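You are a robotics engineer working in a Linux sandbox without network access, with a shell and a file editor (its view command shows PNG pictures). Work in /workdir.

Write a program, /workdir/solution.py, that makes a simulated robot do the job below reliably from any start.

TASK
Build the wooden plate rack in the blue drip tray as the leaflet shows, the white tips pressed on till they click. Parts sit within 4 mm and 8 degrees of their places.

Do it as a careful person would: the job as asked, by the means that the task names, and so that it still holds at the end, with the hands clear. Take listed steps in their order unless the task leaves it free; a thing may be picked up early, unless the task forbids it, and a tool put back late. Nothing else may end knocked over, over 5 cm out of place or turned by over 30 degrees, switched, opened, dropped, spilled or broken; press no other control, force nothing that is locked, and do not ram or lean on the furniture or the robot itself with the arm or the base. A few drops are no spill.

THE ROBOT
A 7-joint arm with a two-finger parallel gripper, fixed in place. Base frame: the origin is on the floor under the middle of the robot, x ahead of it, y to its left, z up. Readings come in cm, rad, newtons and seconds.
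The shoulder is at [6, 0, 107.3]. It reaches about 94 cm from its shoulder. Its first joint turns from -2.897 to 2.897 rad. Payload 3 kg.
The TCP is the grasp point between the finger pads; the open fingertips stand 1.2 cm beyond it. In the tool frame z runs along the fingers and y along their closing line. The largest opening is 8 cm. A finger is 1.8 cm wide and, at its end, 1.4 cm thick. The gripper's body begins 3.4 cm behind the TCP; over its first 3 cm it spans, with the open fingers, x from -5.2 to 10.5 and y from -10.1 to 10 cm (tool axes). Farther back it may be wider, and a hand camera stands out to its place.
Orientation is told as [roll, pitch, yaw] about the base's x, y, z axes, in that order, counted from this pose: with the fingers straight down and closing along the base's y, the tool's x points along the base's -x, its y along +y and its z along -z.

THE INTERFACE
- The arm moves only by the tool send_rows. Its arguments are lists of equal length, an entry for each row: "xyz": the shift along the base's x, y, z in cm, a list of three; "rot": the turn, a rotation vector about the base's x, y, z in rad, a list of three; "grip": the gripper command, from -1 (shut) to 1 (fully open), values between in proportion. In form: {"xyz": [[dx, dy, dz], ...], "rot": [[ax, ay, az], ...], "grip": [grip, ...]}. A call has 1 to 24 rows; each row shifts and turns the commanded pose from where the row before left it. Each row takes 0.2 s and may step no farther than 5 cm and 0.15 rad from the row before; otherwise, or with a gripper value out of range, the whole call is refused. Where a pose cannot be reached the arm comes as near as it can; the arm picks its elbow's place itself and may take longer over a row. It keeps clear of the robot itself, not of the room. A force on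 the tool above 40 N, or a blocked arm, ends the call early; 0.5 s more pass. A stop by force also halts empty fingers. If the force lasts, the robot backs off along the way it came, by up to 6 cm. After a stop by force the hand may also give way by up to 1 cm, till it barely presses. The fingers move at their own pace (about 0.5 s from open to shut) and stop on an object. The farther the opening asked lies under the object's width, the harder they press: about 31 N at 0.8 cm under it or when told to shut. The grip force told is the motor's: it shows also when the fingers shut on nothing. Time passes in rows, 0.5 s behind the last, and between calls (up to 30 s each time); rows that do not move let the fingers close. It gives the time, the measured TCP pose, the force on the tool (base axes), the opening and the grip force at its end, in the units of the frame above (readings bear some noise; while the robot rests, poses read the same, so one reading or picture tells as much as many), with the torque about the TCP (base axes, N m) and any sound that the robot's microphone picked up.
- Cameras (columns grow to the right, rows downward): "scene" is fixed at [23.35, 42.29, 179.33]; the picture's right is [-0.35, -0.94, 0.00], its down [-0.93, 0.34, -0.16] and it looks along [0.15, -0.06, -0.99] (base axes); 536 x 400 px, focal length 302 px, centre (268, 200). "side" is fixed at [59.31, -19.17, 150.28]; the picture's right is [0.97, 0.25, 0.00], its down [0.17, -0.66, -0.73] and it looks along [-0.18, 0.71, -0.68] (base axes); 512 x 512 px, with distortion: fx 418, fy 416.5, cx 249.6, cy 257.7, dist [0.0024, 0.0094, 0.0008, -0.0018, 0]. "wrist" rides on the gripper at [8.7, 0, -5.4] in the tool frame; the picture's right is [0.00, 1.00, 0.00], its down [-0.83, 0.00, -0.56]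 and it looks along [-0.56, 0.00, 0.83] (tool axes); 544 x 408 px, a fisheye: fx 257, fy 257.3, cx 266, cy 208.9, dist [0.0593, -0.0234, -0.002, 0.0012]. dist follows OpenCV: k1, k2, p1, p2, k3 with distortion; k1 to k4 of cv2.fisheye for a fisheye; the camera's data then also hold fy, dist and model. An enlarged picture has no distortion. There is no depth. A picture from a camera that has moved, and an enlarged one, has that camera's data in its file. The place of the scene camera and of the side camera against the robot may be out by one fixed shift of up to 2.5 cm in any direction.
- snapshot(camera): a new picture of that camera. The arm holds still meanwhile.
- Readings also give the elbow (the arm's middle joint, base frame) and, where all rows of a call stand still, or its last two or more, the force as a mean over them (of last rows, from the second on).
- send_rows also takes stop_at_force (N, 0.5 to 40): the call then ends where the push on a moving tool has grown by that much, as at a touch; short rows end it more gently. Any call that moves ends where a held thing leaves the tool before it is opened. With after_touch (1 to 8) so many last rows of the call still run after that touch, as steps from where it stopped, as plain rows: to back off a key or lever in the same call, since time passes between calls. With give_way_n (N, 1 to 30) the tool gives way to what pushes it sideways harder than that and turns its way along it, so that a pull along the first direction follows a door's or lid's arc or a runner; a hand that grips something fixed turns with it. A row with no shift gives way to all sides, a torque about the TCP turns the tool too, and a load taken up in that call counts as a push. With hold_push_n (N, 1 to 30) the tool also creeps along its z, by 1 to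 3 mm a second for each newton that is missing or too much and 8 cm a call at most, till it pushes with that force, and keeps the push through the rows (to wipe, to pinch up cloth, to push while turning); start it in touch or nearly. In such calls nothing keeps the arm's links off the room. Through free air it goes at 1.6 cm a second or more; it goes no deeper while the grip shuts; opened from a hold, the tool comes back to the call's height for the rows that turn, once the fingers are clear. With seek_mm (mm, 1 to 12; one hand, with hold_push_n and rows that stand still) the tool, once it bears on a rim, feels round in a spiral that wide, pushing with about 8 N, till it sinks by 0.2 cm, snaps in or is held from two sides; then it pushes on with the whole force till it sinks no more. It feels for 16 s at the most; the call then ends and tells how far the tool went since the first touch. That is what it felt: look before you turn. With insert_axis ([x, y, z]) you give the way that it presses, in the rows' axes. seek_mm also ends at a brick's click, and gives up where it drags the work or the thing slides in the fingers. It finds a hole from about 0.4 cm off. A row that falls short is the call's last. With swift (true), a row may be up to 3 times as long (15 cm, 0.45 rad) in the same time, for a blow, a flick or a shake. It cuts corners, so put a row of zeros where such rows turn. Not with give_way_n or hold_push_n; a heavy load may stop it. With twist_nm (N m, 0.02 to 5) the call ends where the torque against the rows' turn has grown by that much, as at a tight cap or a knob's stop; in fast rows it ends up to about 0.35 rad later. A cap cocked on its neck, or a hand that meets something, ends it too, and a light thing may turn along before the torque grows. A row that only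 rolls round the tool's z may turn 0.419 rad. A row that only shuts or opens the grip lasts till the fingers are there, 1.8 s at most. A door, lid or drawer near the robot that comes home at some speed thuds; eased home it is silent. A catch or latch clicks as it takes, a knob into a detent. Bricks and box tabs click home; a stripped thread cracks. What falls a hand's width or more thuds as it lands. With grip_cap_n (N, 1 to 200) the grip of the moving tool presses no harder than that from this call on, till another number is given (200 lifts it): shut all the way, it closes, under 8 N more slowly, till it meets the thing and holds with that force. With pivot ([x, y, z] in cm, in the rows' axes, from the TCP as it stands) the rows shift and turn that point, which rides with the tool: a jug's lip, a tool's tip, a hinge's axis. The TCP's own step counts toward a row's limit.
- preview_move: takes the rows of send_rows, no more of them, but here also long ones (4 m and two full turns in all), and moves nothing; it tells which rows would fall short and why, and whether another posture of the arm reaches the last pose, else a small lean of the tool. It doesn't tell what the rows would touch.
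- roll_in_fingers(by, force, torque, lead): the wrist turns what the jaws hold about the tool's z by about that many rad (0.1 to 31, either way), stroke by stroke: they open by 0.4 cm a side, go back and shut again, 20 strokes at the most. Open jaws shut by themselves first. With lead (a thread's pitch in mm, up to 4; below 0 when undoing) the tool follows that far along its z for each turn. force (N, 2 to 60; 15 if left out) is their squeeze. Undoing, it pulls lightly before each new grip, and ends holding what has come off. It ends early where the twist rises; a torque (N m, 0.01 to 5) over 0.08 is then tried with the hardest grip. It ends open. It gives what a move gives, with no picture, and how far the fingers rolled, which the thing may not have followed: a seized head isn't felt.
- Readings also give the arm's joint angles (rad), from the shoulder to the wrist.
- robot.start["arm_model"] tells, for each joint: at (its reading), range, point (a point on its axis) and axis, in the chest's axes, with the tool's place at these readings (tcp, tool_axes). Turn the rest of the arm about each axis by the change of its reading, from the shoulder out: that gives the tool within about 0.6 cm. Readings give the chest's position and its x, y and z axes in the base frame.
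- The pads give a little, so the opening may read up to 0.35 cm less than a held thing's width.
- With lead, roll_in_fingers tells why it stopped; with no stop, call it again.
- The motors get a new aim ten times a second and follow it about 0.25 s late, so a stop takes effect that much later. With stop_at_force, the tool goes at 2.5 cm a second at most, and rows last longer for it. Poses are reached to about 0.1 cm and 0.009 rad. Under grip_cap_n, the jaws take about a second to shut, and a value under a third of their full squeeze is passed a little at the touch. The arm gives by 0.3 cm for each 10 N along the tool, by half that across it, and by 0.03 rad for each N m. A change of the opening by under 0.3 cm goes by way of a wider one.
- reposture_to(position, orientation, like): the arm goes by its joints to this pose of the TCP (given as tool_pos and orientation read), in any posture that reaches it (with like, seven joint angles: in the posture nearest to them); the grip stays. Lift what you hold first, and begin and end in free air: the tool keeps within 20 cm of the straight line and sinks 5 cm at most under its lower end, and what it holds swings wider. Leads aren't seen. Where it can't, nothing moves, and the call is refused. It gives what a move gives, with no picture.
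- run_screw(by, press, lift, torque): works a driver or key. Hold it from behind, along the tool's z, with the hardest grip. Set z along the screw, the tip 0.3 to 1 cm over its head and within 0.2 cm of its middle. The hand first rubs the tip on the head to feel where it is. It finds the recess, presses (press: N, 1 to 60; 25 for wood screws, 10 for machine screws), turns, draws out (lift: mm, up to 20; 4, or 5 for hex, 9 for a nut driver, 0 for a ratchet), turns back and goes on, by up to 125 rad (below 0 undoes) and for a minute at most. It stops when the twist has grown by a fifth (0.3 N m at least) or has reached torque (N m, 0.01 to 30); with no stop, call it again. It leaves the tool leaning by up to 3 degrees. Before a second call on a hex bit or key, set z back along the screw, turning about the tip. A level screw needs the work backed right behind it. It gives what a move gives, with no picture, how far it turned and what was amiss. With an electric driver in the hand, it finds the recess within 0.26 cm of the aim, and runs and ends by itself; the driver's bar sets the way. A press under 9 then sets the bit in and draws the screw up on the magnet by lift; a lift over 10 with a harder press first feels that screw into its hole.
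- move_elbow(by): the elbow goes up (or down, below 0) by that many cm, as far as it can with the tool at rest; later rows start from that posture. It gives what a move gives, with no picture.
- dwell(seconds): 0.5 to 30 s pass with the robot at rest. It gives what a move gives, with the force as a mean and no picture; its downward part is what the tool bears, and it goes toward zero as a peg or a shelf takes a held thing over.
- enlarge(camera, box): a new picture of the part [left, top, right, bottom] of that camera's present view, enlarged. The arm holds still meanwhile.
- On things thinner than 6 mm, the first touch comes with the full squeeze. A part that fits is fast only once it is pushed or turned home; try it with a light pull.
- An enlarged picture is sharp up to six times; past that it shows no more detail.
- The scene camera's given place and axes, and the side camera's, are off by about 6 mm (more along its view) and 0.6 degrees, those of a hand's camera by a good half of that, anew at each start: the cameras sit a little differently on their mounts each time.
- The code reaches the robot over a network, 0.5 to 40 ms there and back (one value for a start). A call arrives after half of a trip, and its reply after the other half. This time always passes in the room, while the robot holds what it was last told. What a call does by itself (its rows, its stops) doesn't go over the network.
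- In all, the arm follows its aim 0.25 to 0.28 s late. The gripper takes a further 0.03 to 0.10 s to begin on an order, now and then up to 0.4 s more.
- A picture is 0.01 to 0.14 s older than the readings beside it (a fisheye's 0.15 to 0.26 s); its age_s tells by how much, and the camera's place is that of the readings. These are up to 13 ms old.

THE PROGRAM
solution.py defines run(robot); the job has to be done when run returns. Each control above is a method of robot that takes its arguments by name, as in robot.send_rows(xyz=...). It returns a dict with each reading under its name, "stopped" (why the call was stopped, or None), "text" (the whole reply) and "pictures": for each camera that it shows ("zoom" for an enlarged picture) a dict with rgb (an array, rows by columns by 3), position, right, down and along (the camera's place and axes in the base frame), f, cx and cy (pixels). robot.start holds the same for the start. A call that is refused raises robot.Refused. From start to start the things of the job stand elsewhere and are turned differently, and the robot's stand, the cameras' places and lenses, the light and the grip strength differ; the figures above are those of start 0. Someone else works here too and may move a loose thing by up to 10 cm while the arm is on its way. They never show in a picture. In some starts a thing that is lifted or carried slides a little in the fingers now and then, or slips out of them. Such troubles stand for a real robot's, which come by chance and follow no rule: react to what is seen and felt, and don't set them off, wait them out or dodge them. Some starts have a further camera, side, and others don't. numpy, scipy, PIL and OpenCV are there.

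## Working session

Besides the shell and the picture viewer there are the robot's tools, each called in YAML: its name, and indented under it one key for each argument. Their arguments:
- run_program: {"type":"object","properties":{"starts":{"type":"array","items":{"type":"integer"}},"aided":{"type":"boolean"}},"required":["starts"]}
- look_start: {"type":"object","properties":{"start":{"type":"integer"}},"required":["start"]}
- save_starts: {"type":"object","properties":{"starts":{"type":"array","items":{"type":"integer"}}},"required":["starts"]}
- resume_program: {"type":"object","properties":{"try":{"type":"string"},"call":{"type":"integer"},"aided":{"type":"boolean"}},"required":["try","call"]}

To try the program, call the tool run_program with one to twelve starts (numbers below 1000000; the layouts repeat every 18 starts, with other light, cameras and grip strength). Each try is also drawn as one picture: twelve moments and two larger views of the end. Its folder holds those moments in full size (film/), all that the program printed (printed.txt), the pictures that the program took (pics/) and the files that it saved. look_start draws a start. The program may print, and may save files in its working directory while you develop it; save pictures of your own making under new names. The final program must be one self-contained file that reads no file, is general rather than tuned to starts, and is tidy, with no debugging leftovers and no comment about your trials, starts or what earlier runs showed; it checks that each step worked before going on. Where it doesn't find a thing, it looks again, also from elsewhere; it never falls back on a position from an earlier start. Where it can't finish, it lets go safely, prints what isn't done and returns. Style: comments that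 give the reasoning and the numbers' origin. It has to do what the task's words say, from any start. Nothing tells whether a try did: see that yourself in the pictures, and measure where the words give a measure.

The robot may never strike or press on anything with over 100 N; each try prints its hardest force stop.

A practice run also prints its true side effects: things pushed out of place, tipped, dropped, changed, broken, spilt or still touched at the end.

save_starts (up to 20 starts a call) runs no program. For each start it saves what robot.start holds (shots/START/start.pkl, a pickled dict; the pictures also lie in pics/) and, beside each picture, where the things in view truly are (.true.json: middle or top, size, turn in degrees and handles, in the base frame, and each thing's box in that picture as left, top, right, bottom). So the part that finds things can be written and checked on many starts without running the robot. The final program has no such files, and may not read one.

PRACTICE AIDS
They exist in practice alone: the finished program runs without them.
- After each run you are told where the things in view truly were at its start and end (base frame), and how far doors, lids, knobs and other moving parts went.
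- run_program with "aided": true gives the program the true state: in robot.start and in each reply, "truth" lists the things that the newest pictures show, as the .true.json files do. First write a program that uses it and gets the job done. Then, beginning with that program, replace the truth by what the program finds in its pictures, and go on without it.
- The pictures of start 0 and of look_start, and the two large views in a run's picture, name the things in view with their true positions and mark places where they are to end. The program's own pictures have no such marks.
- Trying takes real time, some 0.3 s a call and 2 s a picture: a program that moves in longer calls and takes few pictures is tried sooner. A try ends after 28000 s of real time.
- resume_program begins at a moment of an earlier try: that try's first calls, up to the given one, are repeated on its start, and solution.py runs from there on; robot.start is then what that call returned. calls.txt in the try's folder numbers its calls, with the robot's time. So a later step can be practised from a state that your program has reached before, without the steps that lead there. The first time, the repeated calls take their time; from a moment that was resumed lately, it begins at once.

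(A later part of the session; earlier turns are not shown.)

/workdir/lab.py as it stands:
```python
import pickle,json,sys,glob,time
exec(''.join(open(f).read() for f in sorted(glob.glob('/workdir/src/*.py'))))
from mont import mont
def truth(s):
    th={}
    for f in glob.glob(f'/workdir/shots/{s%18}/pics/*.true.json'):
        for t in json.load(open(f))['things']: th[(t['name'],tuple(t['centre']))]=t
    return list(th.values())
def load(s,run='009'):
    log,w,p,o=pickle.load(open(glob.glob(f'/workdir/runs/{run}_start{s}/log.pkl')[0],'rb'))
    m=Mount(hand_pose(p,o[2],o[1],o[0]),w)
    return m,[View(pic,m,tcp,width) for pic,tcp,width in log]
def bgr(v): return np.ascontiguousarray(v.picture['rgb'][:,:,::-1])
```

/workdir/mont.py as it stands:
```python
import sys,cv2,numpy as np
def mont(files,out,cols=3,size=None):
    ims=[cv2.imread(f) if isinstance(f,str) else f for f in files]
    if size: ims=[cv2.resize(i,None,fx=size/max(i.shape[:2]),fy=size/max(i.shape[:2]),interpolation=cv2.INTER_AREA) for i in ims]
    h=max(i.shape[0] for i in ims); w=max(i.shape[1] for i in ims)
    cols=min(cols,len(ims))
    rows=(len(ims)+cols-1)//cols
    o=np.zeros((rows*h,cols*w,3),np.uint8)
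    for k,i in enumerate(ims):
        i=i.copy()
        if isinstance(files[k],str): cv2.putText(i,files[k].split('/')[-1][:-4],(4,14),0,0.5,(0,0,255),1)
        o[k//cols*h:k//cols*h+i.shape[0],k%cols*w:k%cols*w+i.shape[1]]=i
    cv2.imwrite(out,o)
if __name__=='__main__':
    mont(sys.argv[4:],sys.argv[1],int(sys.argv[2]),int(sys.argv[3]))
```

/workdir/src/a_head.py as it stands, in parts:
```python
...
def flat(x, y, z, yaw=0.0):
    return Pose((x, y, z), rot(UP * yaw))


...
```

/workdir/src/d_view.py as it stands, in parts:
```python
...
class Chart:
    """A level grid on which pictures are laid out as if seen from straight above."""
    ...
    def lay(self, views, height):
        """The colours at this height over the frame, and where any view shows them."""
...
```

View /workdir/pics/m.png

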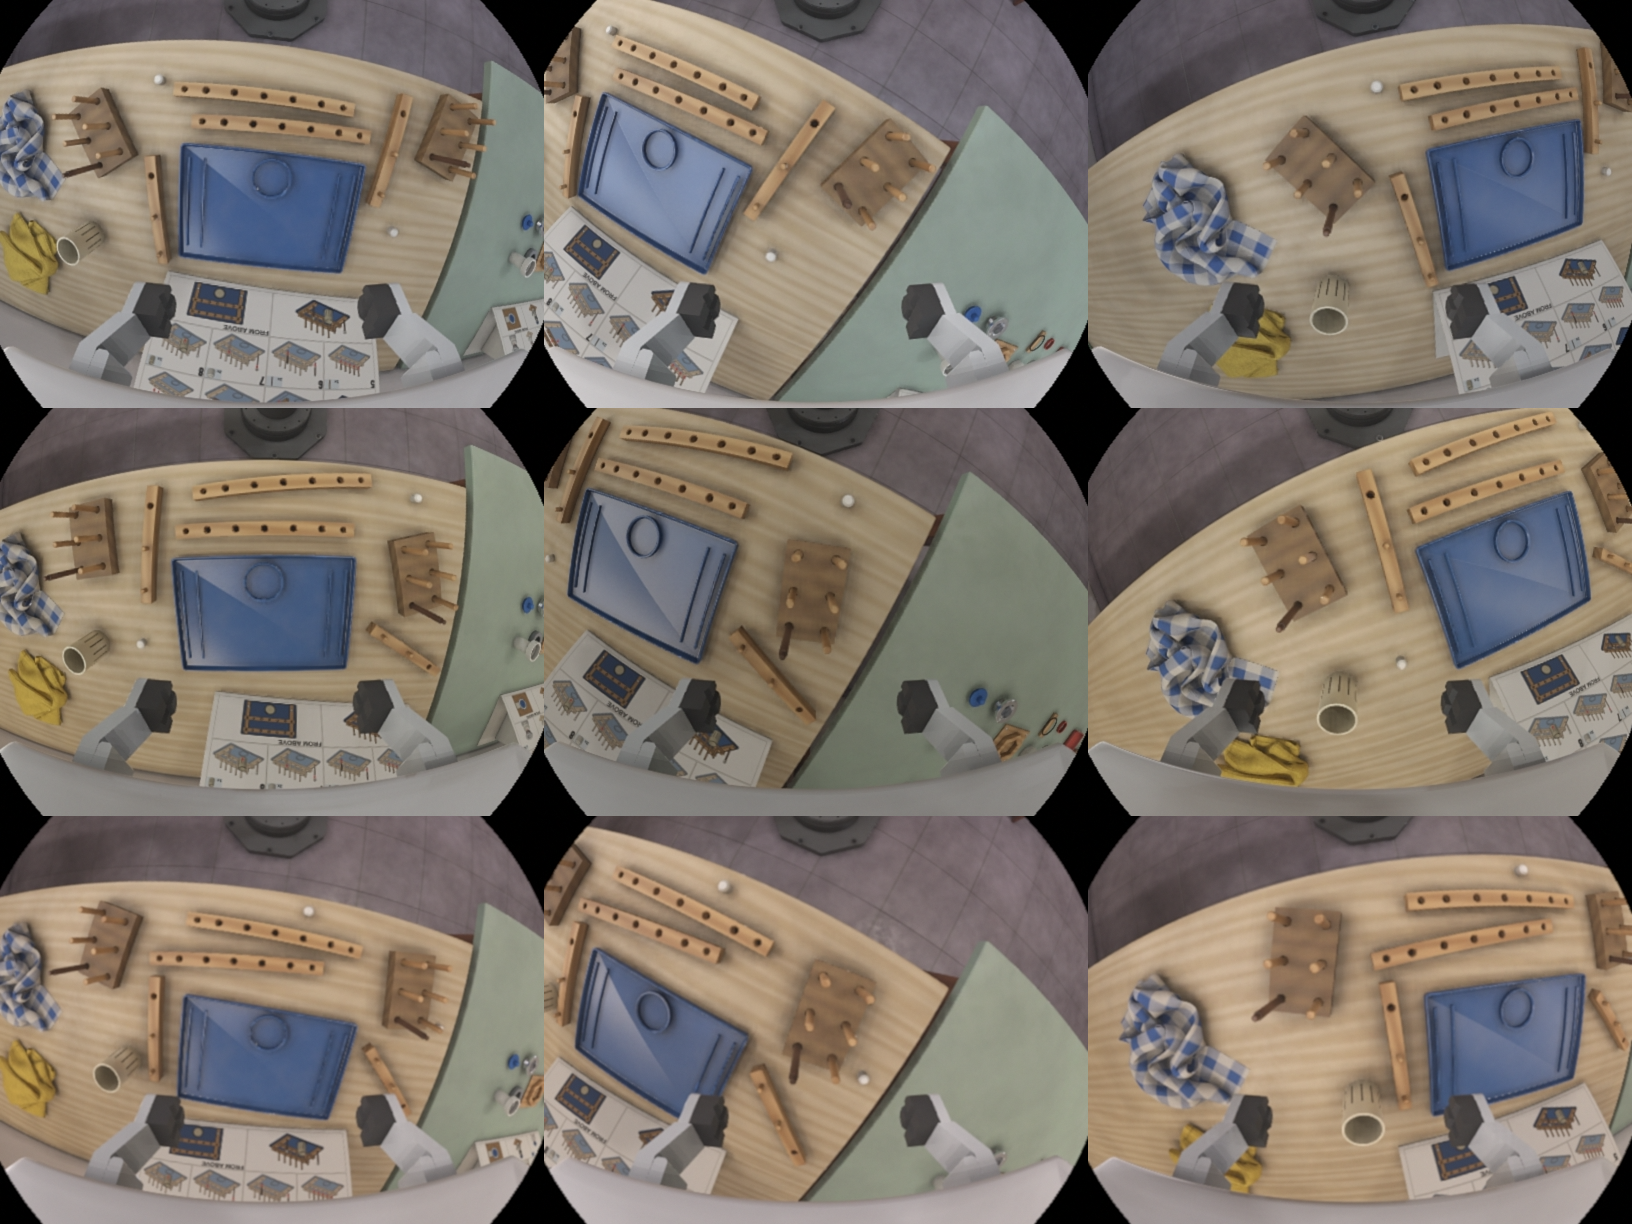

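run_program:
  starts: [9,10,11,12,13,14,15,16,17]

```text
start 9: the program ran to its end; ended at 26 s after 18 calls; force stops 0; side effects: none; picture: runs/010_start9/film.png
truly, at the start (base frame, cm): blue drip tray middle [53.2, 47.9, 74.8], turned -48.0 degrees; rack foot middle [42.2, 68.2, 76.0], turned -47.0 degrees; rack rail middle [23.7, 48.0, 75.0], turned -42.0 degrees; pale dowel middle [19.1, 59.9, 78.8], turned -41.0 degrees; pale dowel middle [22.9, 56.6, 78.8], turned -41.0 degrees; pale dowel middle [22.4, 63.7, 78.8], turned -41.0 degrees; pale dowel middle [26.2, 60.4, 78.8], turned -41.0 degrees; pale dowel middle [25.7, 67.4, 78.8], turned -41.0 degrees; dark peg middle [29.4, 64.1, 80.5], turned -41.0 degrees; rack foot middle [65.3, 31.8, 76.0], turned -45.0 degrees; rack rail middle [43.8, 35.9, 75.0], turned -41.0 degrees; pale dowel middle [61.1, 20.4, 78.8], turned -41.0 degrees; pale dowel middle [64.9, 17.1, 78.8], turned -41.0 degrees; pale dowel middle [64.4, 24.2, 78.8], turned -41.0 degrees; pale dowel middle [68.2, 20.8, 78.8], turned -41.0 degrees; pale dowel middle [67.7, 27.9, 78.8], turned -41.0 degrees
truly, at the end (base frame, cm): blue drip tray middle [53.2, 47.9, 74.8], turned -48.0 degrees; rack foot middle [42.2, 68.2, 76.0], turned -47.0 degrees; rack rail middle [23.7, 48.0, 75.0], turned -42.0 degrees; pale dowel middle [19.1, 59.9, 78.8], turned -41.0 degrees; pale dowel middle [22.9, 56.6, 78.8], turned -41.0 degrees; pale dowel middle [22.4, 63.7, 78.8], turned -41.0 degrees; pale dowel middle [26.2, 60.4, 78.8], turned -41.0 degrees; pale dowel middle [25.7, 67.4, 78.8], turned -41.0 degrees; dark peg middle [29.4, 64.1, 80.5], turned -41.0 degrees; rack foot middle [65.3, 31.8, 76.0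], turned -45.0 degrees; rack rail middle [43.8, 35.9, 75.0], turned -41.0 degrees; pale dowel middle [61.1, 20.4, 78.8], turned -41.0 degrees; pale dowel middle [64.9, 17.1, 78.8], turned -41.0 degrees; pale dowel middle [64.4, 24.2, 78.8], turned -41.0 degrees; pale dowel middle [68.2, 20.8, 78.8], turned -41.0 degrees; pale dowel middle [67.7, 27.9, 78.8], turned -41.0 degrees
[(np.float64(0.75), array([53.4, 48. , 74.3]), array([53.7, 48.1, 74.1])), (np.float64(0.92), array([52.2, 48.6, 74.3]), array([52.2, 48.5, 74.5]))]
0.7029139026512645 [53.35078627 48.51676373 72.98980384] -48.12213134765626 8.730639219284058
62.88994383811951

start 10: the program ran to its end; ended at 26 s after 18 calls; force stops 0; side effects: none; picture: runs/010_start10/film.png
truly, at the start (base frame, cm): blue drip tray middle [54.2, 56.4, 74.8], turned -51.0 degrees; rack foot middle [41.2, 73.2, 76.0], turned 146.0 degrees; rack rail middle [38.0, 38.8, 75.0], turned -42.0 degrees; pale dowel middle [21.8, 70.0, 78.8], turned -45.0 degrees; pale dowel middle [25.3, 66.4, 78.8], turned -45.0 degrees; pale dowel middle [25.4, 73.5, 78.8], turned -45.0 degrees; pale dowel middle [28.9, 69.9, 78.8], turned -45.0 degrees; pale dowel middle [28.9, 77.0, 78.8], turned -45.0 degrees; dark peg middle [32.4, 73.4, 80.5], turned -45.0 degrees; rack foot middle [83.9, 41.7, 76.0], turned 37.0 degrees; rack rail middle [40.7, 45.1, 75.0], turned -48.0 degrees; pale dowel middle [57.2, 20.9, 78.8], turned -50.0 degrees; pale dowel middle [60.4, 17.1, 78.8], turned -50.0 degrees; pale dowel middle [61.1, 24.1, 78.8], turned -50.0 degrees; pale dowel middle [64.3, 20.3, 78.8], turned -50.0 degrees; pale dowel middle [64.9, 27.3, 78.8], turned -50.0 degrees
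truly, at the end (base frame, cm): blue drip tray middle [54.2, 56.4, 74.8], turned -51.0 degrees; rack foot middle [41.2, 73.2, 76.0], turned 146.0 degrees; rack rail middle [38.0, 38.8, 75.0], turned -42.0 degrees; pale dowel middle [21.8, 70.0, 78.8], turned -45.0 degrees; pale dowel middle [25.3, 66.4, 78.8], turned -45.0 degrees; pale dowel middle [25.4, 73.5, 78.8], turned -45.0 degrees; pale dowel middle [28.9, 69.9, 78.8], turned -45.0 degrees; pale dowel middle [28.9, 77.0, 78.8], turned -45.0 degrees; dark peg middle [32.4, 73.4, 80.5], turned -45.0 degrees; rack foot middle [83.9, 41.7, 76.0], turned 37.0 degrees; rack rail middle [40.7, 45.1, 75.0], turned -48.0 degrees; pale dowel middle [57.2, 20.9, 78.8], turned -50.0 degrees; pale dowel middle [60.4, 17.1, 78.8], turned -50.0 degrees; pale dowel middle [61.1, 24.1, 78.8], turned -50.0 degrees; pale dowel middle [64.3, 20.3, 78.8], turned -50.0 degrees; pale dowel middle [64.9, 27.3, 78.8], turned -50.0 degrees
[(np.float64(0.67), array([55. , 56.4, 74.3]), array([55.1, 56.4, 74.3])), (np.float64(0.89), array([53.1, 57.1, 74.3]), array([53.1, 57.2, 74.1]))]
0.8696839504499814 [53.74248988 56.92605118 73.68099516] -50.44033050537111 7.94780969619751
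63.37791419029236

start 11: the program ran to its end; ended at 25 s after 18 calls; force stops 0; side effects: none; picture: runs/010_start11/film.png
truly, at the start (base frame, cm): blue drip tray middle [54.9, 55.6, 74.8], turned -48.0 degrees; rack foot middle [39.9, 68.0, 76.0], turned -45.0 degrees; rack rail middle [34.0, 44.8, 75.0], turned -47.0 degrees; pale dowel middle [25.0, 69.5, 78.8], turned -22.0 degrees; pale dowel middle [29.6, 67.6, 78.8], turned -22.0 degrees; pale dowel middle [26.8, 74.1, 78.8], turned -22.0 degrees; pale dowel middle [31.5, 72.3, 78.8], turned -22.0 degrees; pale dowel middle [28.7, 78.7, 78.8], turned -22.0 degrees; dark peg middle [33.3, 76.9, 80.5], turned -22.0 degrees; rack foot middle [69.6, 41.4, 76.0], turned -43.0 degrees; rack rail middle [44.3, 44.7, 75.0], turned -40.0 degrees; pale dowel middle [60.6, 21.6, 78.8], turned -36.0 degrees; pale dowel middle [64.6, 18.7, 78.8], turned -36.0 degrees; pale dowel middle [63.5, 25.6, 78.8], turned -36.0 degrees; pale dowel middle [67.5, 22.7, 78.8], turned -36.0 degrees; pale dowel middle [66.4, 29.7, 78.8], turned -36.0 degrees
truly, at the end (base frame, cm): blue drip tray middle [54.9, 55.6, 74.8], turned -48.0 degrees; rack foot middle [39.9, 68.0, 76.0], turned -45.0 degrees; rack rail middle [34.0, 44.8, 75.0], turned -47.0 degrees; pale dowel middle [25.0, 69.5, 78.8], turned -22.0 degrees; pale dowel middle [29.6, 67.6, 78.8], turned -22.0 degrees; pale dowel middle [26.8, 74.1, 78.8], turned -22.0 degrees; pale dowel middle [31.5, 72.3, 78.8], turned -22.0 degrees; pale dowel middle [28.7, 78.7, 78.8], turned -22.0 degrees; dark peg middle [33.3, 76.9, 80.5], turned -22.0 degrees; rack foot middle [69.6, 41.4, 76.0], turned -43.0 degrees; rack rail middle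 [44.3, 44.7, 75.0], turned -40.0 degrees; pale dowel middle [60.6, 21.6, 78.8], turned -36.0 degrees; pale dowel middle [64.6, 18.7, 78.8], turned -36.0 degrees; pale dowel middle [63.5, 25.6, 78.8], turned -36.0 degrees; pale dowel middle [67.5, 22.7, 78.8], turned -36.0 degrees; pale dowel middle [66.4, 29.7, 78.8], turned -36.0 degrees
[(np.float64(0.83), array([54.7, 55.6, 74.3]), array([55.4, 56.3, 73.4])), (np.float64(0.71), array([55.9, 56.4, 74.3]), array([56.7, 57.1, 70.9]))]
0.7479068998988725 [54.51893461 56.41985551 72.27209818] -48.36645889282228 8.484861850738525
62.86334228515625

start 12: the program ran to its end; ended at 26 s after 18 calls; force stops 0; side effects: none; picture: runs/010_start12/film.png
truly, at the start (base frame, cm): blue drip tray middle [54.9, 54.6, 74.8], turned -45.0 degrees; rack foot middle [40.2, 78.1, 76.0], turned -176.0 degrees; rack rail middle [43.5, 35.9, 75.0], turned -43.0 degrees; pale dowel middle [19.5, 65.5, 78.8], turned -44.0 degrees; pale dowel middle [23.1, 62.0, 78.8], turned -44.0 degrees; pale dowel middle [23.0, 69.1, 78.8], turned -44.0 degrees; pale dowel middle [26.6, 65.6, 78.8], turned -44.0 degrees; pale dowel middle [26.4, 72.7, 78.8], turned -44.0 degrees; dark peg middle [30.0, 69.3, 80.5], turned -44.0 degrees; rack foot middle [71.5, 43.1, 76.0], turned -45.0 degrees; rack rail middle [43.6, 43.1, 75.0], turned -45.0 degrees; pale dowel middle [70.4, 22.0, 78.8], turned -14.0 degrees; pale dowel middle [75.3, 20.9, 78.8], turned -14.0 degrees; pale dowel middle [71.6, 26.9, 78.8], turned -14.0 degrees; pale dowel middle [76.4, 25.7, 78.8], turned -14.0 degrees; pale dowel middle [72.7, 31.8, 78.8], turned -14.0 degrees
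truly, at the end (base frame, cm): blue drip tray middle [54.9, 54.6, 74.8], turned -45.0 degrees; rack foot middle [40.2, 78.1, 76.0], turned -176.0 degrees; rack rail middle [43.5, 35.9, 75.0], turned -43.0 degrees; pale dowel middle [19.5, 65.5, 78.8], turned -44.0 degrees; pale dowel middle [23.1, 62.0, 78.8], turned -44.0 degrees; pale dowel middle [23.0, 69.1, 78.8], turned -44.0 degrees; pale dowel middle [26.6, 65.6, 78.8], turned -44.0 degrees; pale dowel middle [26.4, 72.7, 78.8], turned -44.0 degrees; dark peg middle [30.0, 69.3, 80.5], turned -44.0 degrees; rack foot middle [71.5, 43.1, 76.0], turned -45.0 degrees; rack rail middle [43.6, 43.1, 75.0], turned -45.0 degrees; pale dowel middle [70.4, 22.0, 78.8], turned -14.0 degrees; pale dowel middle [75.3, 20.9, 78.8], turned -14.0 degrees; pale dowel middle [71.6, 26.9, 78.8], turned -14.0 degrees; pale dowel middle [76.4, 25.7, 78.8], turned -14.0 degrees; pale dowel middle [72.7, 31.8, 78.8], turned -14.0 degrees
[(np.float64(0.95), array([54.8, 54.3, 74.3]), array([55. , 54.5, 73.9])), (np.float64(0.97), array([54.7, 55.3, 74.3]), array([54.8, 55.7, 73.2]))]
0.7914297769524399 [54.77840501 54.5225071  73.26501859] -45.00000000000002 9.69583535194397
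64.20248365402222

start 13: the program ran to its end; ended at 26 s after 18 calls; force stops 0; side effects: none; picture: runs/010_start13/film.png
truly, at the start (base frame, cm): blue drip tray middle [53.5, 46.0, 74.8], turned -45.0 degrees; rack foot middle [39.1, 62.7, 76.0], turned -43.0 degrees; rack rail middle [26.4, 43.1, 75.0], turned 137.0 degrees; pale dowel middle [19.8, 57.6, 78.8], turned -38.0 degrees; pale dowel middle [23.7, 54.5, 78.8], turned -38.0 degrees; pale dowel middle [22.9, 61.6, 78.8], turned -38.0 degrees; pale dowel middle [26.8, 58.4, 78.8], turned -38.0 degrees; pale dowel middle [26.0, 65.5, 78.8], turned -38.0 degrees; dark peg middle [30.0, 62.4, 80.5], turned -38.0 degrees; rack foot middle [70.3, 32.9, 76.0], turned -35.0 degrees; rack rail middle [40.1, 39.0, 75.0], turned -45.0 degrees; pale dowel middle [70.0, 22.2, 78.8], turned -39.0 degrees; pale dowel middle [73.9, 19.1, 78.8], turned -39.0 degrees; pale dowel middle [73.2, 26.1, 78.8], turned -39.0 degrees; pale dowel middle [77.1, 22.9, 78.8], turned -39.0 degrees; pale dowel middle [76.4, 30.0, 78.8], turned -39.0 degrees
truly, at the end (base frame, cm): blue drip tray middle [53.5, 46.0, 74.8], turned -45.0 degrees; rack foot middle [39.1, 62.7, 76.0], turned -43.0 degrees; rack rail middle [26.4, 43.1, 75.0], turned 137.0 degrees; pale dowel middle [19.8, 57.6, 78.8], turned -38.0 degrees; pale dowel middle [23.7, 54.5, 78.8], turned -38.0 degrees; pale dowel middle [22.9, 61.6, 78.8], turned -38.0 degrees; pale dowel middle [26.8, 58.4, 78.8], turned -38.0 degrees; pale dowel middle [26.0, 65.5, 78.8], turned -38.0 degrees; dark peg middle [30.0, 62.4, 80.5], turned -38.0 degrees; rack foot middle [70.3, 32.9, 76.0], turned -35.0 degrees; rack rail middle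 [40.1, 39.0, 75.0], turned -45.0 degrees; pale dowel middle [70.0, 22.2, 78.8], turned -39.0 degrees; pale dowel middle [73.9, 19.1, 78.8], turned -39.0 degrees; pale dowel middle [73.2, 26.1, 78.8], turned -39.0 degrees; pale dowel middle [77.1, 22.9, 78.8], turned -39.0 degrees; pale dowel middle [76.4, 30.0, 78.8], turned -39.0 degrees
[(np.float64(0.94), array([54. , 46.4, 74.3]), array([54.2, 47. , 73.8])), (np.float64(0.13), array([54.1, 49.7, 74.3]), array([68.6, 54.7, 38.4]))]
0.6936254169882745 [53.64307105 46.64147096 72.58504959] -45.00000000000002 6.9150614738464355
61.56724309921265

start 14: the program ran to its end; ended at 27 s after 18 calls; force stops 0; side effects: none; picture: runs/010_start14/film.png
truly, at the start (base frame, cm): blue drip tray middle [48.5, 52.9, 74.8], turned -42.0 degrees; rack foot middle [35.6, 67.2, 76.0], turned 130.0 degrees; rack rail middle [31.0, 39.4, 75.0], turned -43.0 degrees; pale dowel middle [16.0, 62.9, 78.8], turned -45.0 degrees; pale dowel middle [19.5, 59.4, 78.8], turned -45.0 degrees; pale dowel middle [19.5, 66.5, 78.8], turned -45.0 degrees; pale dowel middle [23.1, 62.9, 78.8], turned -45.0 degrees; pale dowel middle [23.1, 70.0, 78.8], turned -45.0 degrees; dark peg middle [26.6, 66.5, 80.5], turned -45.0 degrees; rack foot middle [70.5, 46.3, 76.0], turned -39.0 degrees; rack rail middle [37.9, 40.5, 75.0], turned -45.0 degrees; pale dowel middle [59.6, 23.6, 78.8], turned -67.0 degrees; pale dowel middle [61.6, 19.0, 78.8], turned -67.0 degrees; pale dowel middle [64.2, 25.6, 78.8], turned -67.0 degrees; pale dowel middle [66.1, 21.0, 78.8], turned -67.0 degrees; pale dowel middle [68.7, 27.5, 78.8], turned -67.0 degrees
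truly, at the end (base frame, cm): blue drip tray middle [48.5, 52.9, 74.8], turned -42.0 degrees; rack foot middle [35.6, 67.2, 76.0], turned 130.0 degrees; rack rail middle [31.0, 39.4, 75.0], turned -43.0 degrees; pale dowel middle [16.0, 62.9, 78.8], turned -45.0 degrees; pale dowel middle [19.5, 59.4, 78.8], turned -45.0 degrees; pale dowel middle [19.5, 66.5, 78.8], turned -45.0 degrees; pale dowel middle [23.1, 62.9, 78.8], turned -45.0 degrees; pale dowel middle [23.1, 70.0, 78.8], turned -45.0 degrees; dark peg middle [26.6, 66.5, 80.5], turned -45.0 degrees; rack foot middle [70.5, 46.3, 76.0], turned -39.0 degrees; rack rail middle [37.9, 40.5, 75.0], turned -45.0 degrees; pale dowel middle [59.6, 23.6, 78.8], turned -67.0 degrees; pale dowel middle [61.6, 19.0, 78.8], turned -67.0 degrees; pale dowel middle [64.2, 25.6, 78.8], turned -67.0 degrees; pale dowel middle [66.1, 21.0, 78.8], turned -67.0 degrees; pale dowel middle [68.7, 27.5, 78.8], turned -67.0 degrees
[(np.float64(0.78), array([49.2, 53.3, 74.3]), array([49.4, 53.4, 74.2])), (np.float64(0.93), array([49.9, 54. , 74.3]), array([50.2, 54.6, 72.4]))]
0.7606297769524399 [48.26272741 53.63091343 73.2745295 ] -40.76360702514649 7.903461694717407
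64.4734423160553

start 15: the program ran to its end; ended at 26 s after 18 calls; force stops 0; side effects: none; picture: runs/010_start15/film.png
truly, at the start (base frame, cm): blue drip tray middle [44.8, 52.2, 74.8], turned -48.0 degrees; rack foot middle [22.6, 60.1, 76.0], turned -38.0 degrees; rack rail middle [36.3, 28.3, 75.0], turned -43.0 degrees; pale dowel middle [11.1, 67.2, 78.8], turned -54.0 degrees; pale dowel middle [14.0, 63.1, 78.8], turned -54.0 degrees; pale dowel middle [15.1, 70.1, 78.8], turned -54.0 degrees; pale dowel middle [18.1, 66.1, 78.8], turned -54.0 degrees; pale dowel middle [19.2, 73.1, 78.8], turned -54.0 degrees; dark peg middle [22.1, 69.0, 80.5], turned -54.0 degrees; rack foot middle [58.2, 37.5, 76.0], turned -40.0 degrees; rack rail middle [32.3, 39.9, 75.0], turned -41.0 degrees; pale dowel middle [55.7, 26.6, 78.8], turned -61.0 degrees; pale dowel middle [58.2, 22.2, 78.8], turned -61.0 degrees; pale dowel middle [60.1, 29.0, 78.8], turned -61.0 degrees; pale dowel middle [62.5, 24.6, 78.8], turned -61.0 degrees; pale dowel middle [64.5, 31.4, 78.8], turned -61.0 degrees
truly, at the end (base frame, cm): blue drip tray middle [44.8, 52.2, 74.8], turned -48.0 degrees; rack foot middle [22.6, 60.1, 76.0], turned -38.0 degrees; rack rail middle [36.3, 28.3, 75.0], turned -43.0 degrees; pale dowel middle [11.1, 67.2, 78.8], turned -54.0 degrees; pale dowel middle [14.0, 63.1, 78.8], turned -54.0 degrees; pale dowel middle [15.1, 70.1, 78.8], turned -54.0 degrees; pale dowel middle [18.1, 66.1, 78.8], turned -54.0 degrees; pale dowel middle [19.2, 73.1, 78.8], turned -54.0 degrees; dark peg middle [22.1, 69.0, 80.5], turned -54.0 degrees; rack foot middle [58.2, 37.5, 76.0], turned -40.0 degrees; rack rail middle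 [32.3, 39.9, 75.0], turned -41.0 degrees; pale dowel middle [55.7, 26.6, 78.8], turned -61.0 degrees; pale dowel middle [58.2, 22.2, 78.8], turned -61.0 degrees; pale dowel middle [60.1, 29.0, 78.8], turned -61.0 degrees; pale dowel middle [62.5, 24.6, 78.8], turned -61.0 degrees; pale dowel middle [64.5, 31.4, 78.8], turned -61.0 degrees
[(np.float64(0.65), array([45.4, 52.6, 74.3]), array([47. , 52.6, 73.2])), (np.float64(0.95), array([45.9, 52.8, 74.3]), array([45.9, 52.7, 74.4]))]
0.7321030918404537 [44.70102301 52.84269022 72.99981338] -47.12109375000002 7.699602842330933
64.31319260597229

start 16: the program ran to its end; ended at 26 s after 18 calls; force stops 0; side effects: none; picture: runs/010_start16/film.png
truly, at the start (base frame, cm): blue drip tray middle [56.7, 53.3, 74.8], turned -47.0 degrees; rack foot middle [41.4, 70.7, 76.0], turned -50.0 degrees; rack rail middle [35.0, 44.1, 75.0], turned 136.0 degrees; pale dowel middle [16.3, 61.8, 78.8], turned -47.0 degrees; pale dowel middle [19.7, 58.1, 78.8], turned -47.0 degrees; pale dowel middle [20.0, 65.2, 78.8], turned -47.0 degrees; pale dowel middle [23.4, 61.5, 78.8], turned -47.0 degrees; pale dowel middle [23.6, 68.6, 78.8], turned -47.0 degrees; dark peg middle [27.0, 64.9, 80.5], turned -47.0 degrees; rack foot middle [60.9, 19.2, 76.0], turned 61.0 degrees; rack rail middle [40.0, 45.7, 75.0], turned -47.0 degrees; pale dowel middle [62.8, 27.9, 78.8], turned -40.0 degrees; pale dowel middle [66.6, 24.7, 78.8], turned -40.0 degrees; pale dowel middle [66.0, 31.7, 78.8], turned -40.0 degrees; pale dowel middle [69.8, 28.5, 78.8], turned -40.0 degrees; pale dowel middle [69.2, 35.6, 78.8], turned -40.0 degrees
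truly, at the end (base frame, cm): blue drip tray middle [56.7, 53.3, 74.8], turned -47.0 degrees; rack foot middle [41.4, 70.7, 76.0], turned -50.0 degrees; rack rail middle [35.0, 44.1, 75.0], turned 136.0 degrees; pale dowel middle [16.3, 61.8, 78.8], turned -47.0 degrees; pale dowel middle [19.7, 58.1, 78.8], turned -47.0 degrees; pale dowel middle [20.0, 65.2, 78.8], turned -47.0 degrees; pale dowel middle [23.4, 61.5, 78.8], turned -47.0 degrees; pale dowel middle [23.6, 68.6, 78.8], turned -47.0 degrees; dark peg middle [27.0, 64.9, 80.5], turned -47.0 degrees; rack foot middle [60.9, 19.2, 76.0], turned 61.0 degrees; rack rail middle [40.0, 45.7, 75.0], turned -47.0 degrees; pale dowel middle [62.8, 27.9, 78.8], turned -40.0 degrees; pale dowel middle [66.6, 24.7, 78.8], turned -40.0 degrees; pale dowel middle [66.0, 31.7, 78.8], turned -40.0 degrees; pale dowel middle [69.8, 28.5, 78.8], turned -40.0 degrees; pale dowel middle [69.2, 35.6, 78.8], turned -40.0 degrees
[(np.float64(0.93), array([56.4, 53.2, 74.3]), array([56.5, 53.2, 74.2])), (np.float64(0.67), array([58.4, 54.4, 74.3]), array([59.1, 55.2, 71.2]))]
0.6415336802673023 [56.67057368 53.448964   73.20813538] -45.42677593231204 9.057827711105347
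64.74271988868713

start 17: the program ran to its end; ended at 25 s after 18 calls; force stops 0; side effects: none; picture: runs/010_start17/film.png
truly, at the start (base frame, cm): blue drip tray middle [57.5, 46.7, 74.8], turned -51.0 degrees; rack foot middle [44.0, 62.1, 76.0], turned -42.0 degrees; rack rail middle [37.0, 33.8, 75.0], turned -41.0 degrees; pale dowel middle [29.7, 64.2, 78.8], turned -49.0 degrees; pale dowel middle [33.0, 60.4, 78.8], turned -49.0 degrees; pale dowel middle [33.5, 67.5, 78.8], turned -49.0 degrees; pale dowel middle [36.8, 63.7, 78.8], turned -49.0 degrees; pale dowel middle [37.3, 70.7, 78.8], turned -49.0 degrees; dark peg middle [40.6, 66.9, 80.5], turned -49.0 degrees; rack foot middle [72.0, 30.9, 76.0], turned -45.0 degrees; rack rail middle [48.1, 31.4, 75.0], turned -47.0 degrees; pale dowel middle [63.5, 15.0, 78.8], turned -52.0 degrees; pale dowel middle [66.5, 11.1, 78.8], turned -52.0 degrees; pale dowel middle [67.4, 18.1, 78.8], turned -52.0 degrees; pale dowel middle [70.5, 14.1, 78.8], turned -52.0 degrees; pale dowel middle [71.4, 21.1, 78.8], turned -52.0 degrees
truly, at the end (base frame, cm): blue drip tray middle [57.5, 46.7, 74.8], turned -51.0 degrees; rack foot middle [44.0, 62.1, 76.0], turned -42.0 degrees; rack rail middle [37.0, 33.8, 75.0], turned -41.0 degrees; pale dowel middle [29.7, 64.2, 78.8], turned -49.0 degrees; pale dowel middle [33.0, 60.4, 78.8], turned -49.0 degrees; pale dowel middle [33.5, 67.5, 78.8], turned -49.0 degrees; pale dowel middle [36.8, 63.7, 78.8], turned -49.0 degrees; pale dowel middle [37.3, 70.7, 78.8], turned -49.0 degrees; dark peg middle [40.6, 66.9, 80.5], turned -49.0 degrees; rack foot middle [72.0, 30.9, 76.0], turned -45.0 degrees; rack rail middle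 [48.1, 31.4, 75.0], turned -47.0 degrees; pale dowel middle [63.5, 15.0, 78.8], turned -52.0 degrees; pale dowel middle [66.5, 11.1, 78.8], turned -52.0 degrees; pale dowel middle [67.4, 18.1, 78.8], turned -52.0 degrees; pale dowel middle [70.5, 14.1, 78.8], turned -52.0 degrees; pale dowel middle [71.4, 21.1, 78.8], turned -52.0 degrees
[(np.float64(0.88), array([57.8, 47.8, 74.3]), array([58.1, 48.2, 73.7])), (np.float64(0.74), array([57.7, 47. , 74.3]), array([58.2, 47.5, 71.6]))]
0.545496296315476 [57.34026801 48.3568008  71.03992749] -50.826339721679695 6.732861518859863
52.18439817428589
```

```bash
cd /workdir && python3 -c "
from lab import *
ims=[]
for s in (0,6,7):
    m,V=load(s); t=[x for x in truth(s) if 'tray' in x['name']][0]
    fr=flat(*t['centre'][:2],74,np.radians(t['yaw']))
    ch=Chart(fr*flat(0,-4,0),50,28,0.2); im,seen=ch.lay(V[:3],2.2)
    med=np.median(im[seen],0); print(med)
    im=(im-med)*seen[...,None]
    for k,g in ((0,100),(1,500),(2,300)):
        ims.append(cv2.cvtColor(np.clip(128+g*im[::-1,:,k],0,255).astype(np.uint8),8))
mont(ims,'pics/m.png',3)
"
```

```text
[4.9278364  0.07982144 0.13456902]
[4.96098    0.1375636  0.18223569]
[4.9723196  0.07831748 0.1547212 ]
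```

View /workdir/pics/m.png

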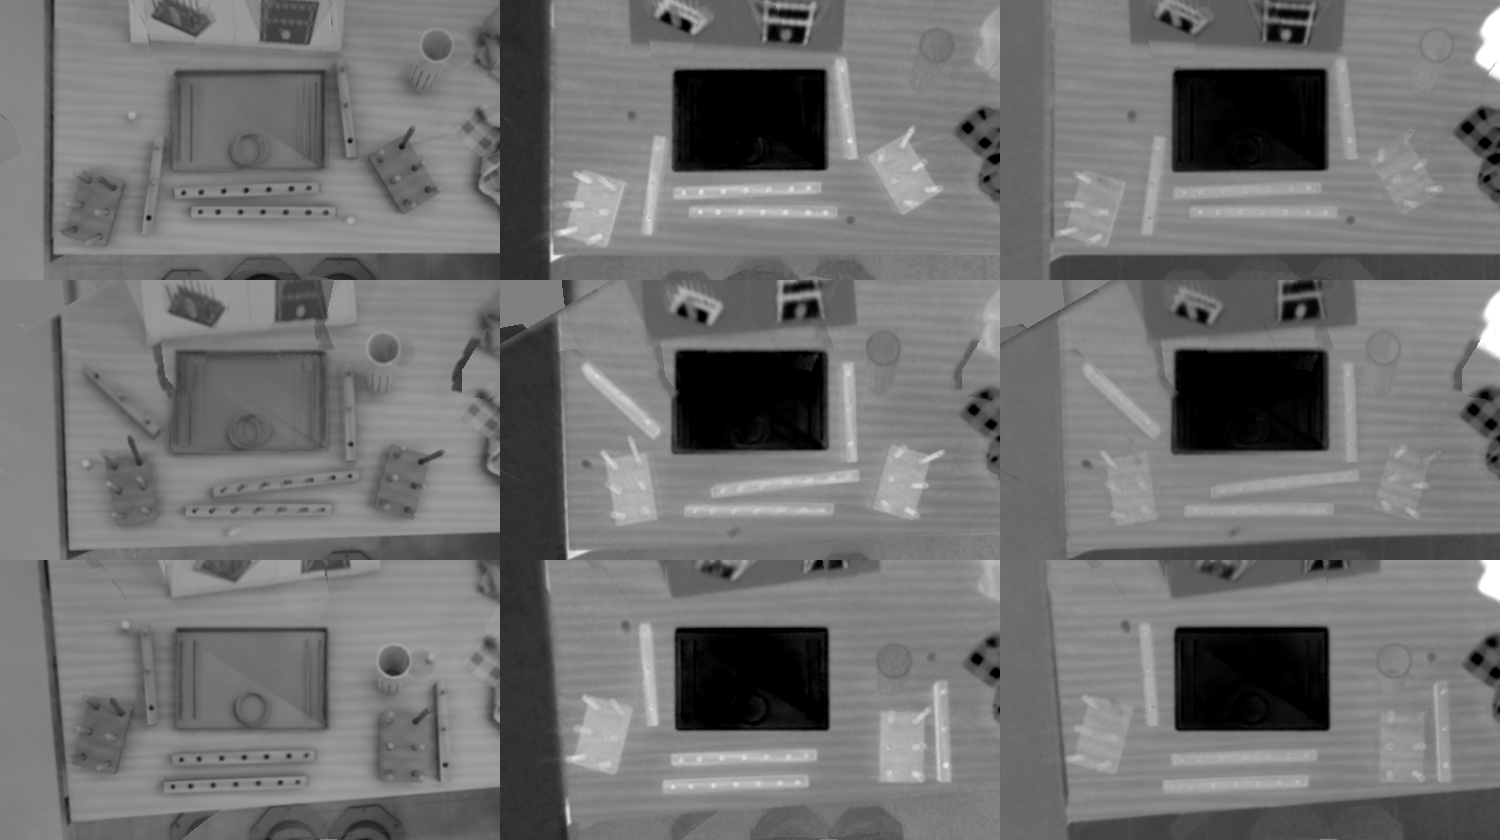

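```bash
cd /workdir && sed -i "s#f'/workdir/runs/{run}_start{s}/log.pkl'#f'/workdir/runs/{\"009\" if s<9 else \"010\"}_start{s}/log.pkl'#" lab.py && python3 - <<'E'
from lab import *
np.set_printoptions(precision=3,suppress=True,linewidth=200)
for s in range(18):
    m,V=load(s); T=truth(s); t=[x for x in T if 'tray' in x['name']][0]
    fr=flat(*t['centre'][:2],74,np.radians(t['yaw']))
    r=[x for x in T if 'rail' in x['name']][0]; rp=flat(*r['centre'][:2],74,np.radians(r['yaw']))
    out=[]
    for v in (V[0],V[1],V[2],V[3],V[4],V[5],V[6]):
        ch=Chart(fr*flat(0,-14,0),24,8,0.2); im,seen=ch.lay([v],0)
        b=np.median(im[seen & (im[...,1]+im[...,2]>0)],0)
        out.append(b)
    ch=Chart(rp,13,.6,0.2); im,seen=ch.lay([V[0]],2)
    out=np.array(out); print(s,out[0],'bright',out[:,0]-out[0,0],'red',out[:,1]-out[0,1],'rail',np.median(im[seen],0)-out[0])
ims=[]
for s in (2,12):
    m,V=load(s); ims+=[bgr(v) for v in V[4::2]]
mont(ims,'pics/m.png',4,400)
E
```

```text
0 [4.908 0.111 0.165] bright [ 0.     0.076 -0.076 -0.045 -0.023 -0.038 -0.079] red [ 0.    -0.004  0.005 -0.002  0.001  0.011  0.033] rail [0.06  0.075 0.104]
1 [5.059 0.07  0.175] bright [ 0.     0.015 -0.084 -0.046 -0.    -0.045  0.01 ] red [ 0.    -0.002  0.004  0.001 -0.002  0.002  0.   ] rail [-0.032  0.093  0.114]
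2 [5.092 0.105 0.167] bright [ 0.     0.013  0.     0.005  0.068 -0.069  0.082] red [ 0.    -0.003  0.004  0.    -0.005  0.005  0.002] rail [-0.022  0.091  0.116]
3 [4.923 0.128 0.224] bright [ 0.    -0.125  0.027 -0.117 -0.023 -0.127 -0.042] red [ 0.    -0.003  0.003  0.001  0.     0.004  0.005] rail [-0.002  0.084  0.115]
4 [4.942 0.076 0.172] bright [ 0.     0.04   0.004  0.142 -0.001  0.019 -0.019] red [ 0.    -0.001  0.003  0.     0.005  0.002  0.007] rail [-0.044  0.1    0.117]
5 [4.8   0.107 0.142] bright [ 0.    -0.034  0.015  0.009  0.058  0.046  0.062] red [ 0.     0.     0.003 -0.001  0.003  0.001  0.009] rail [0.029 0.071 0.091]
6 [4.96  0.157 0.204] bright [ 0.    -0.007 -0.    -0.102  0.024 -0.096  0.054] red [ 0.    -0.     0.006  0.002 -0.003  0.004  0.001] rail [0.029 0.063 0.088]
7 [5.058 0.093 0.173] bright [ 0.    -0.022 -0.096 -0.027 -0.006 -0.025 -0.095] red [0.    0.002 0.004 0.001 0.004 0.003 0.013] rail [-0.045  0.095  0.128]
8 [5.049 0.121 0.199] bright [ 0.     0.067 -0.051 -0.     0.052 -0.092 -0.059] red [0.    0.001 0.005 0.001 0.002 0.007 0.015] rail [-0.011  0.088  0.117]
9 [5.03  0.121 0.18 ] bright [ 0.    -0.052 -0.13  -0.148 -0.08  -0.035 -0.098] red [ 0.    -0.003  0.003 -0.    -0.003  0.001  0.002] rail [-0.026  0.091  0.099]
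10 [4.873 0.043 0.139] bright [ 0.    -0.007 -0.003 -0.038  0.041  0.029  0.043] red [ 0.    -0.002  0.004  0.     0.002  0.001  0.005] rail [-0.09   0.103  0.129]
11 [5.196 0.095 0.163] bright [ 0.    -0.024 -0.047  0.007 -0.129 -0.049 -0.067] red [ 0.    -0.001  0.002 -0.     0.001  0.001  0.006] rail [-0.026  0.083  0.106]
12 [5.008 0.107 0.154] bright [ 0.     0.108  0.087  0.084 -0.003  0.039  0.179] red [ 0.    -0.003  0.003 -0.002  0.005  0.002  0.006] rail [-0.059  0.103  0.126]
13 [5.114 0.12  0.159] bright [ 0.    -0.091  0.032  0.019 -0.04  -0.004 -0.088] red [ 0.    -0.001  0.002  0.001  0.007  0.     0.003] rail [-0.063  0.084  0.105]
14 [5.108 0.13  0.194] bright [ 0.    -0.108 -0.069 -0.031 -0.08  -0.112 -0.066] red [ 0.    -0.001  0.005 -0.     0.006  0.004  0.009] rail [-0.058  0.102  0.127]
15 [5.043 0.119 0.208] bright [ 0.     0.005 -0.032 -0.042  0.037  0.004 -0.003] red [ 0.    -0.001  0.003 -0.001 -0.001  0.002  0.006] rail [0.023 0.077 0.104]
16 [5.116 0.123 0.162] bright [ 0.    -0.026 -0.074 -0.058 -0.004  0.004 -0.006] red [ 0.    -0.003  0.005  0.    -0.006  0.003 -0.   ] rail [-0.025  0.09   0.12 ]
17 [5.035 0.13  0.231] bright [ 0.     0.013  0.013 -0.079  0.063 -0.036 -0.119] red [ 0.    -0.001  0.003 -0.     0.     0.001  0.003] rail [-0.058  0.091  0.115]
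```

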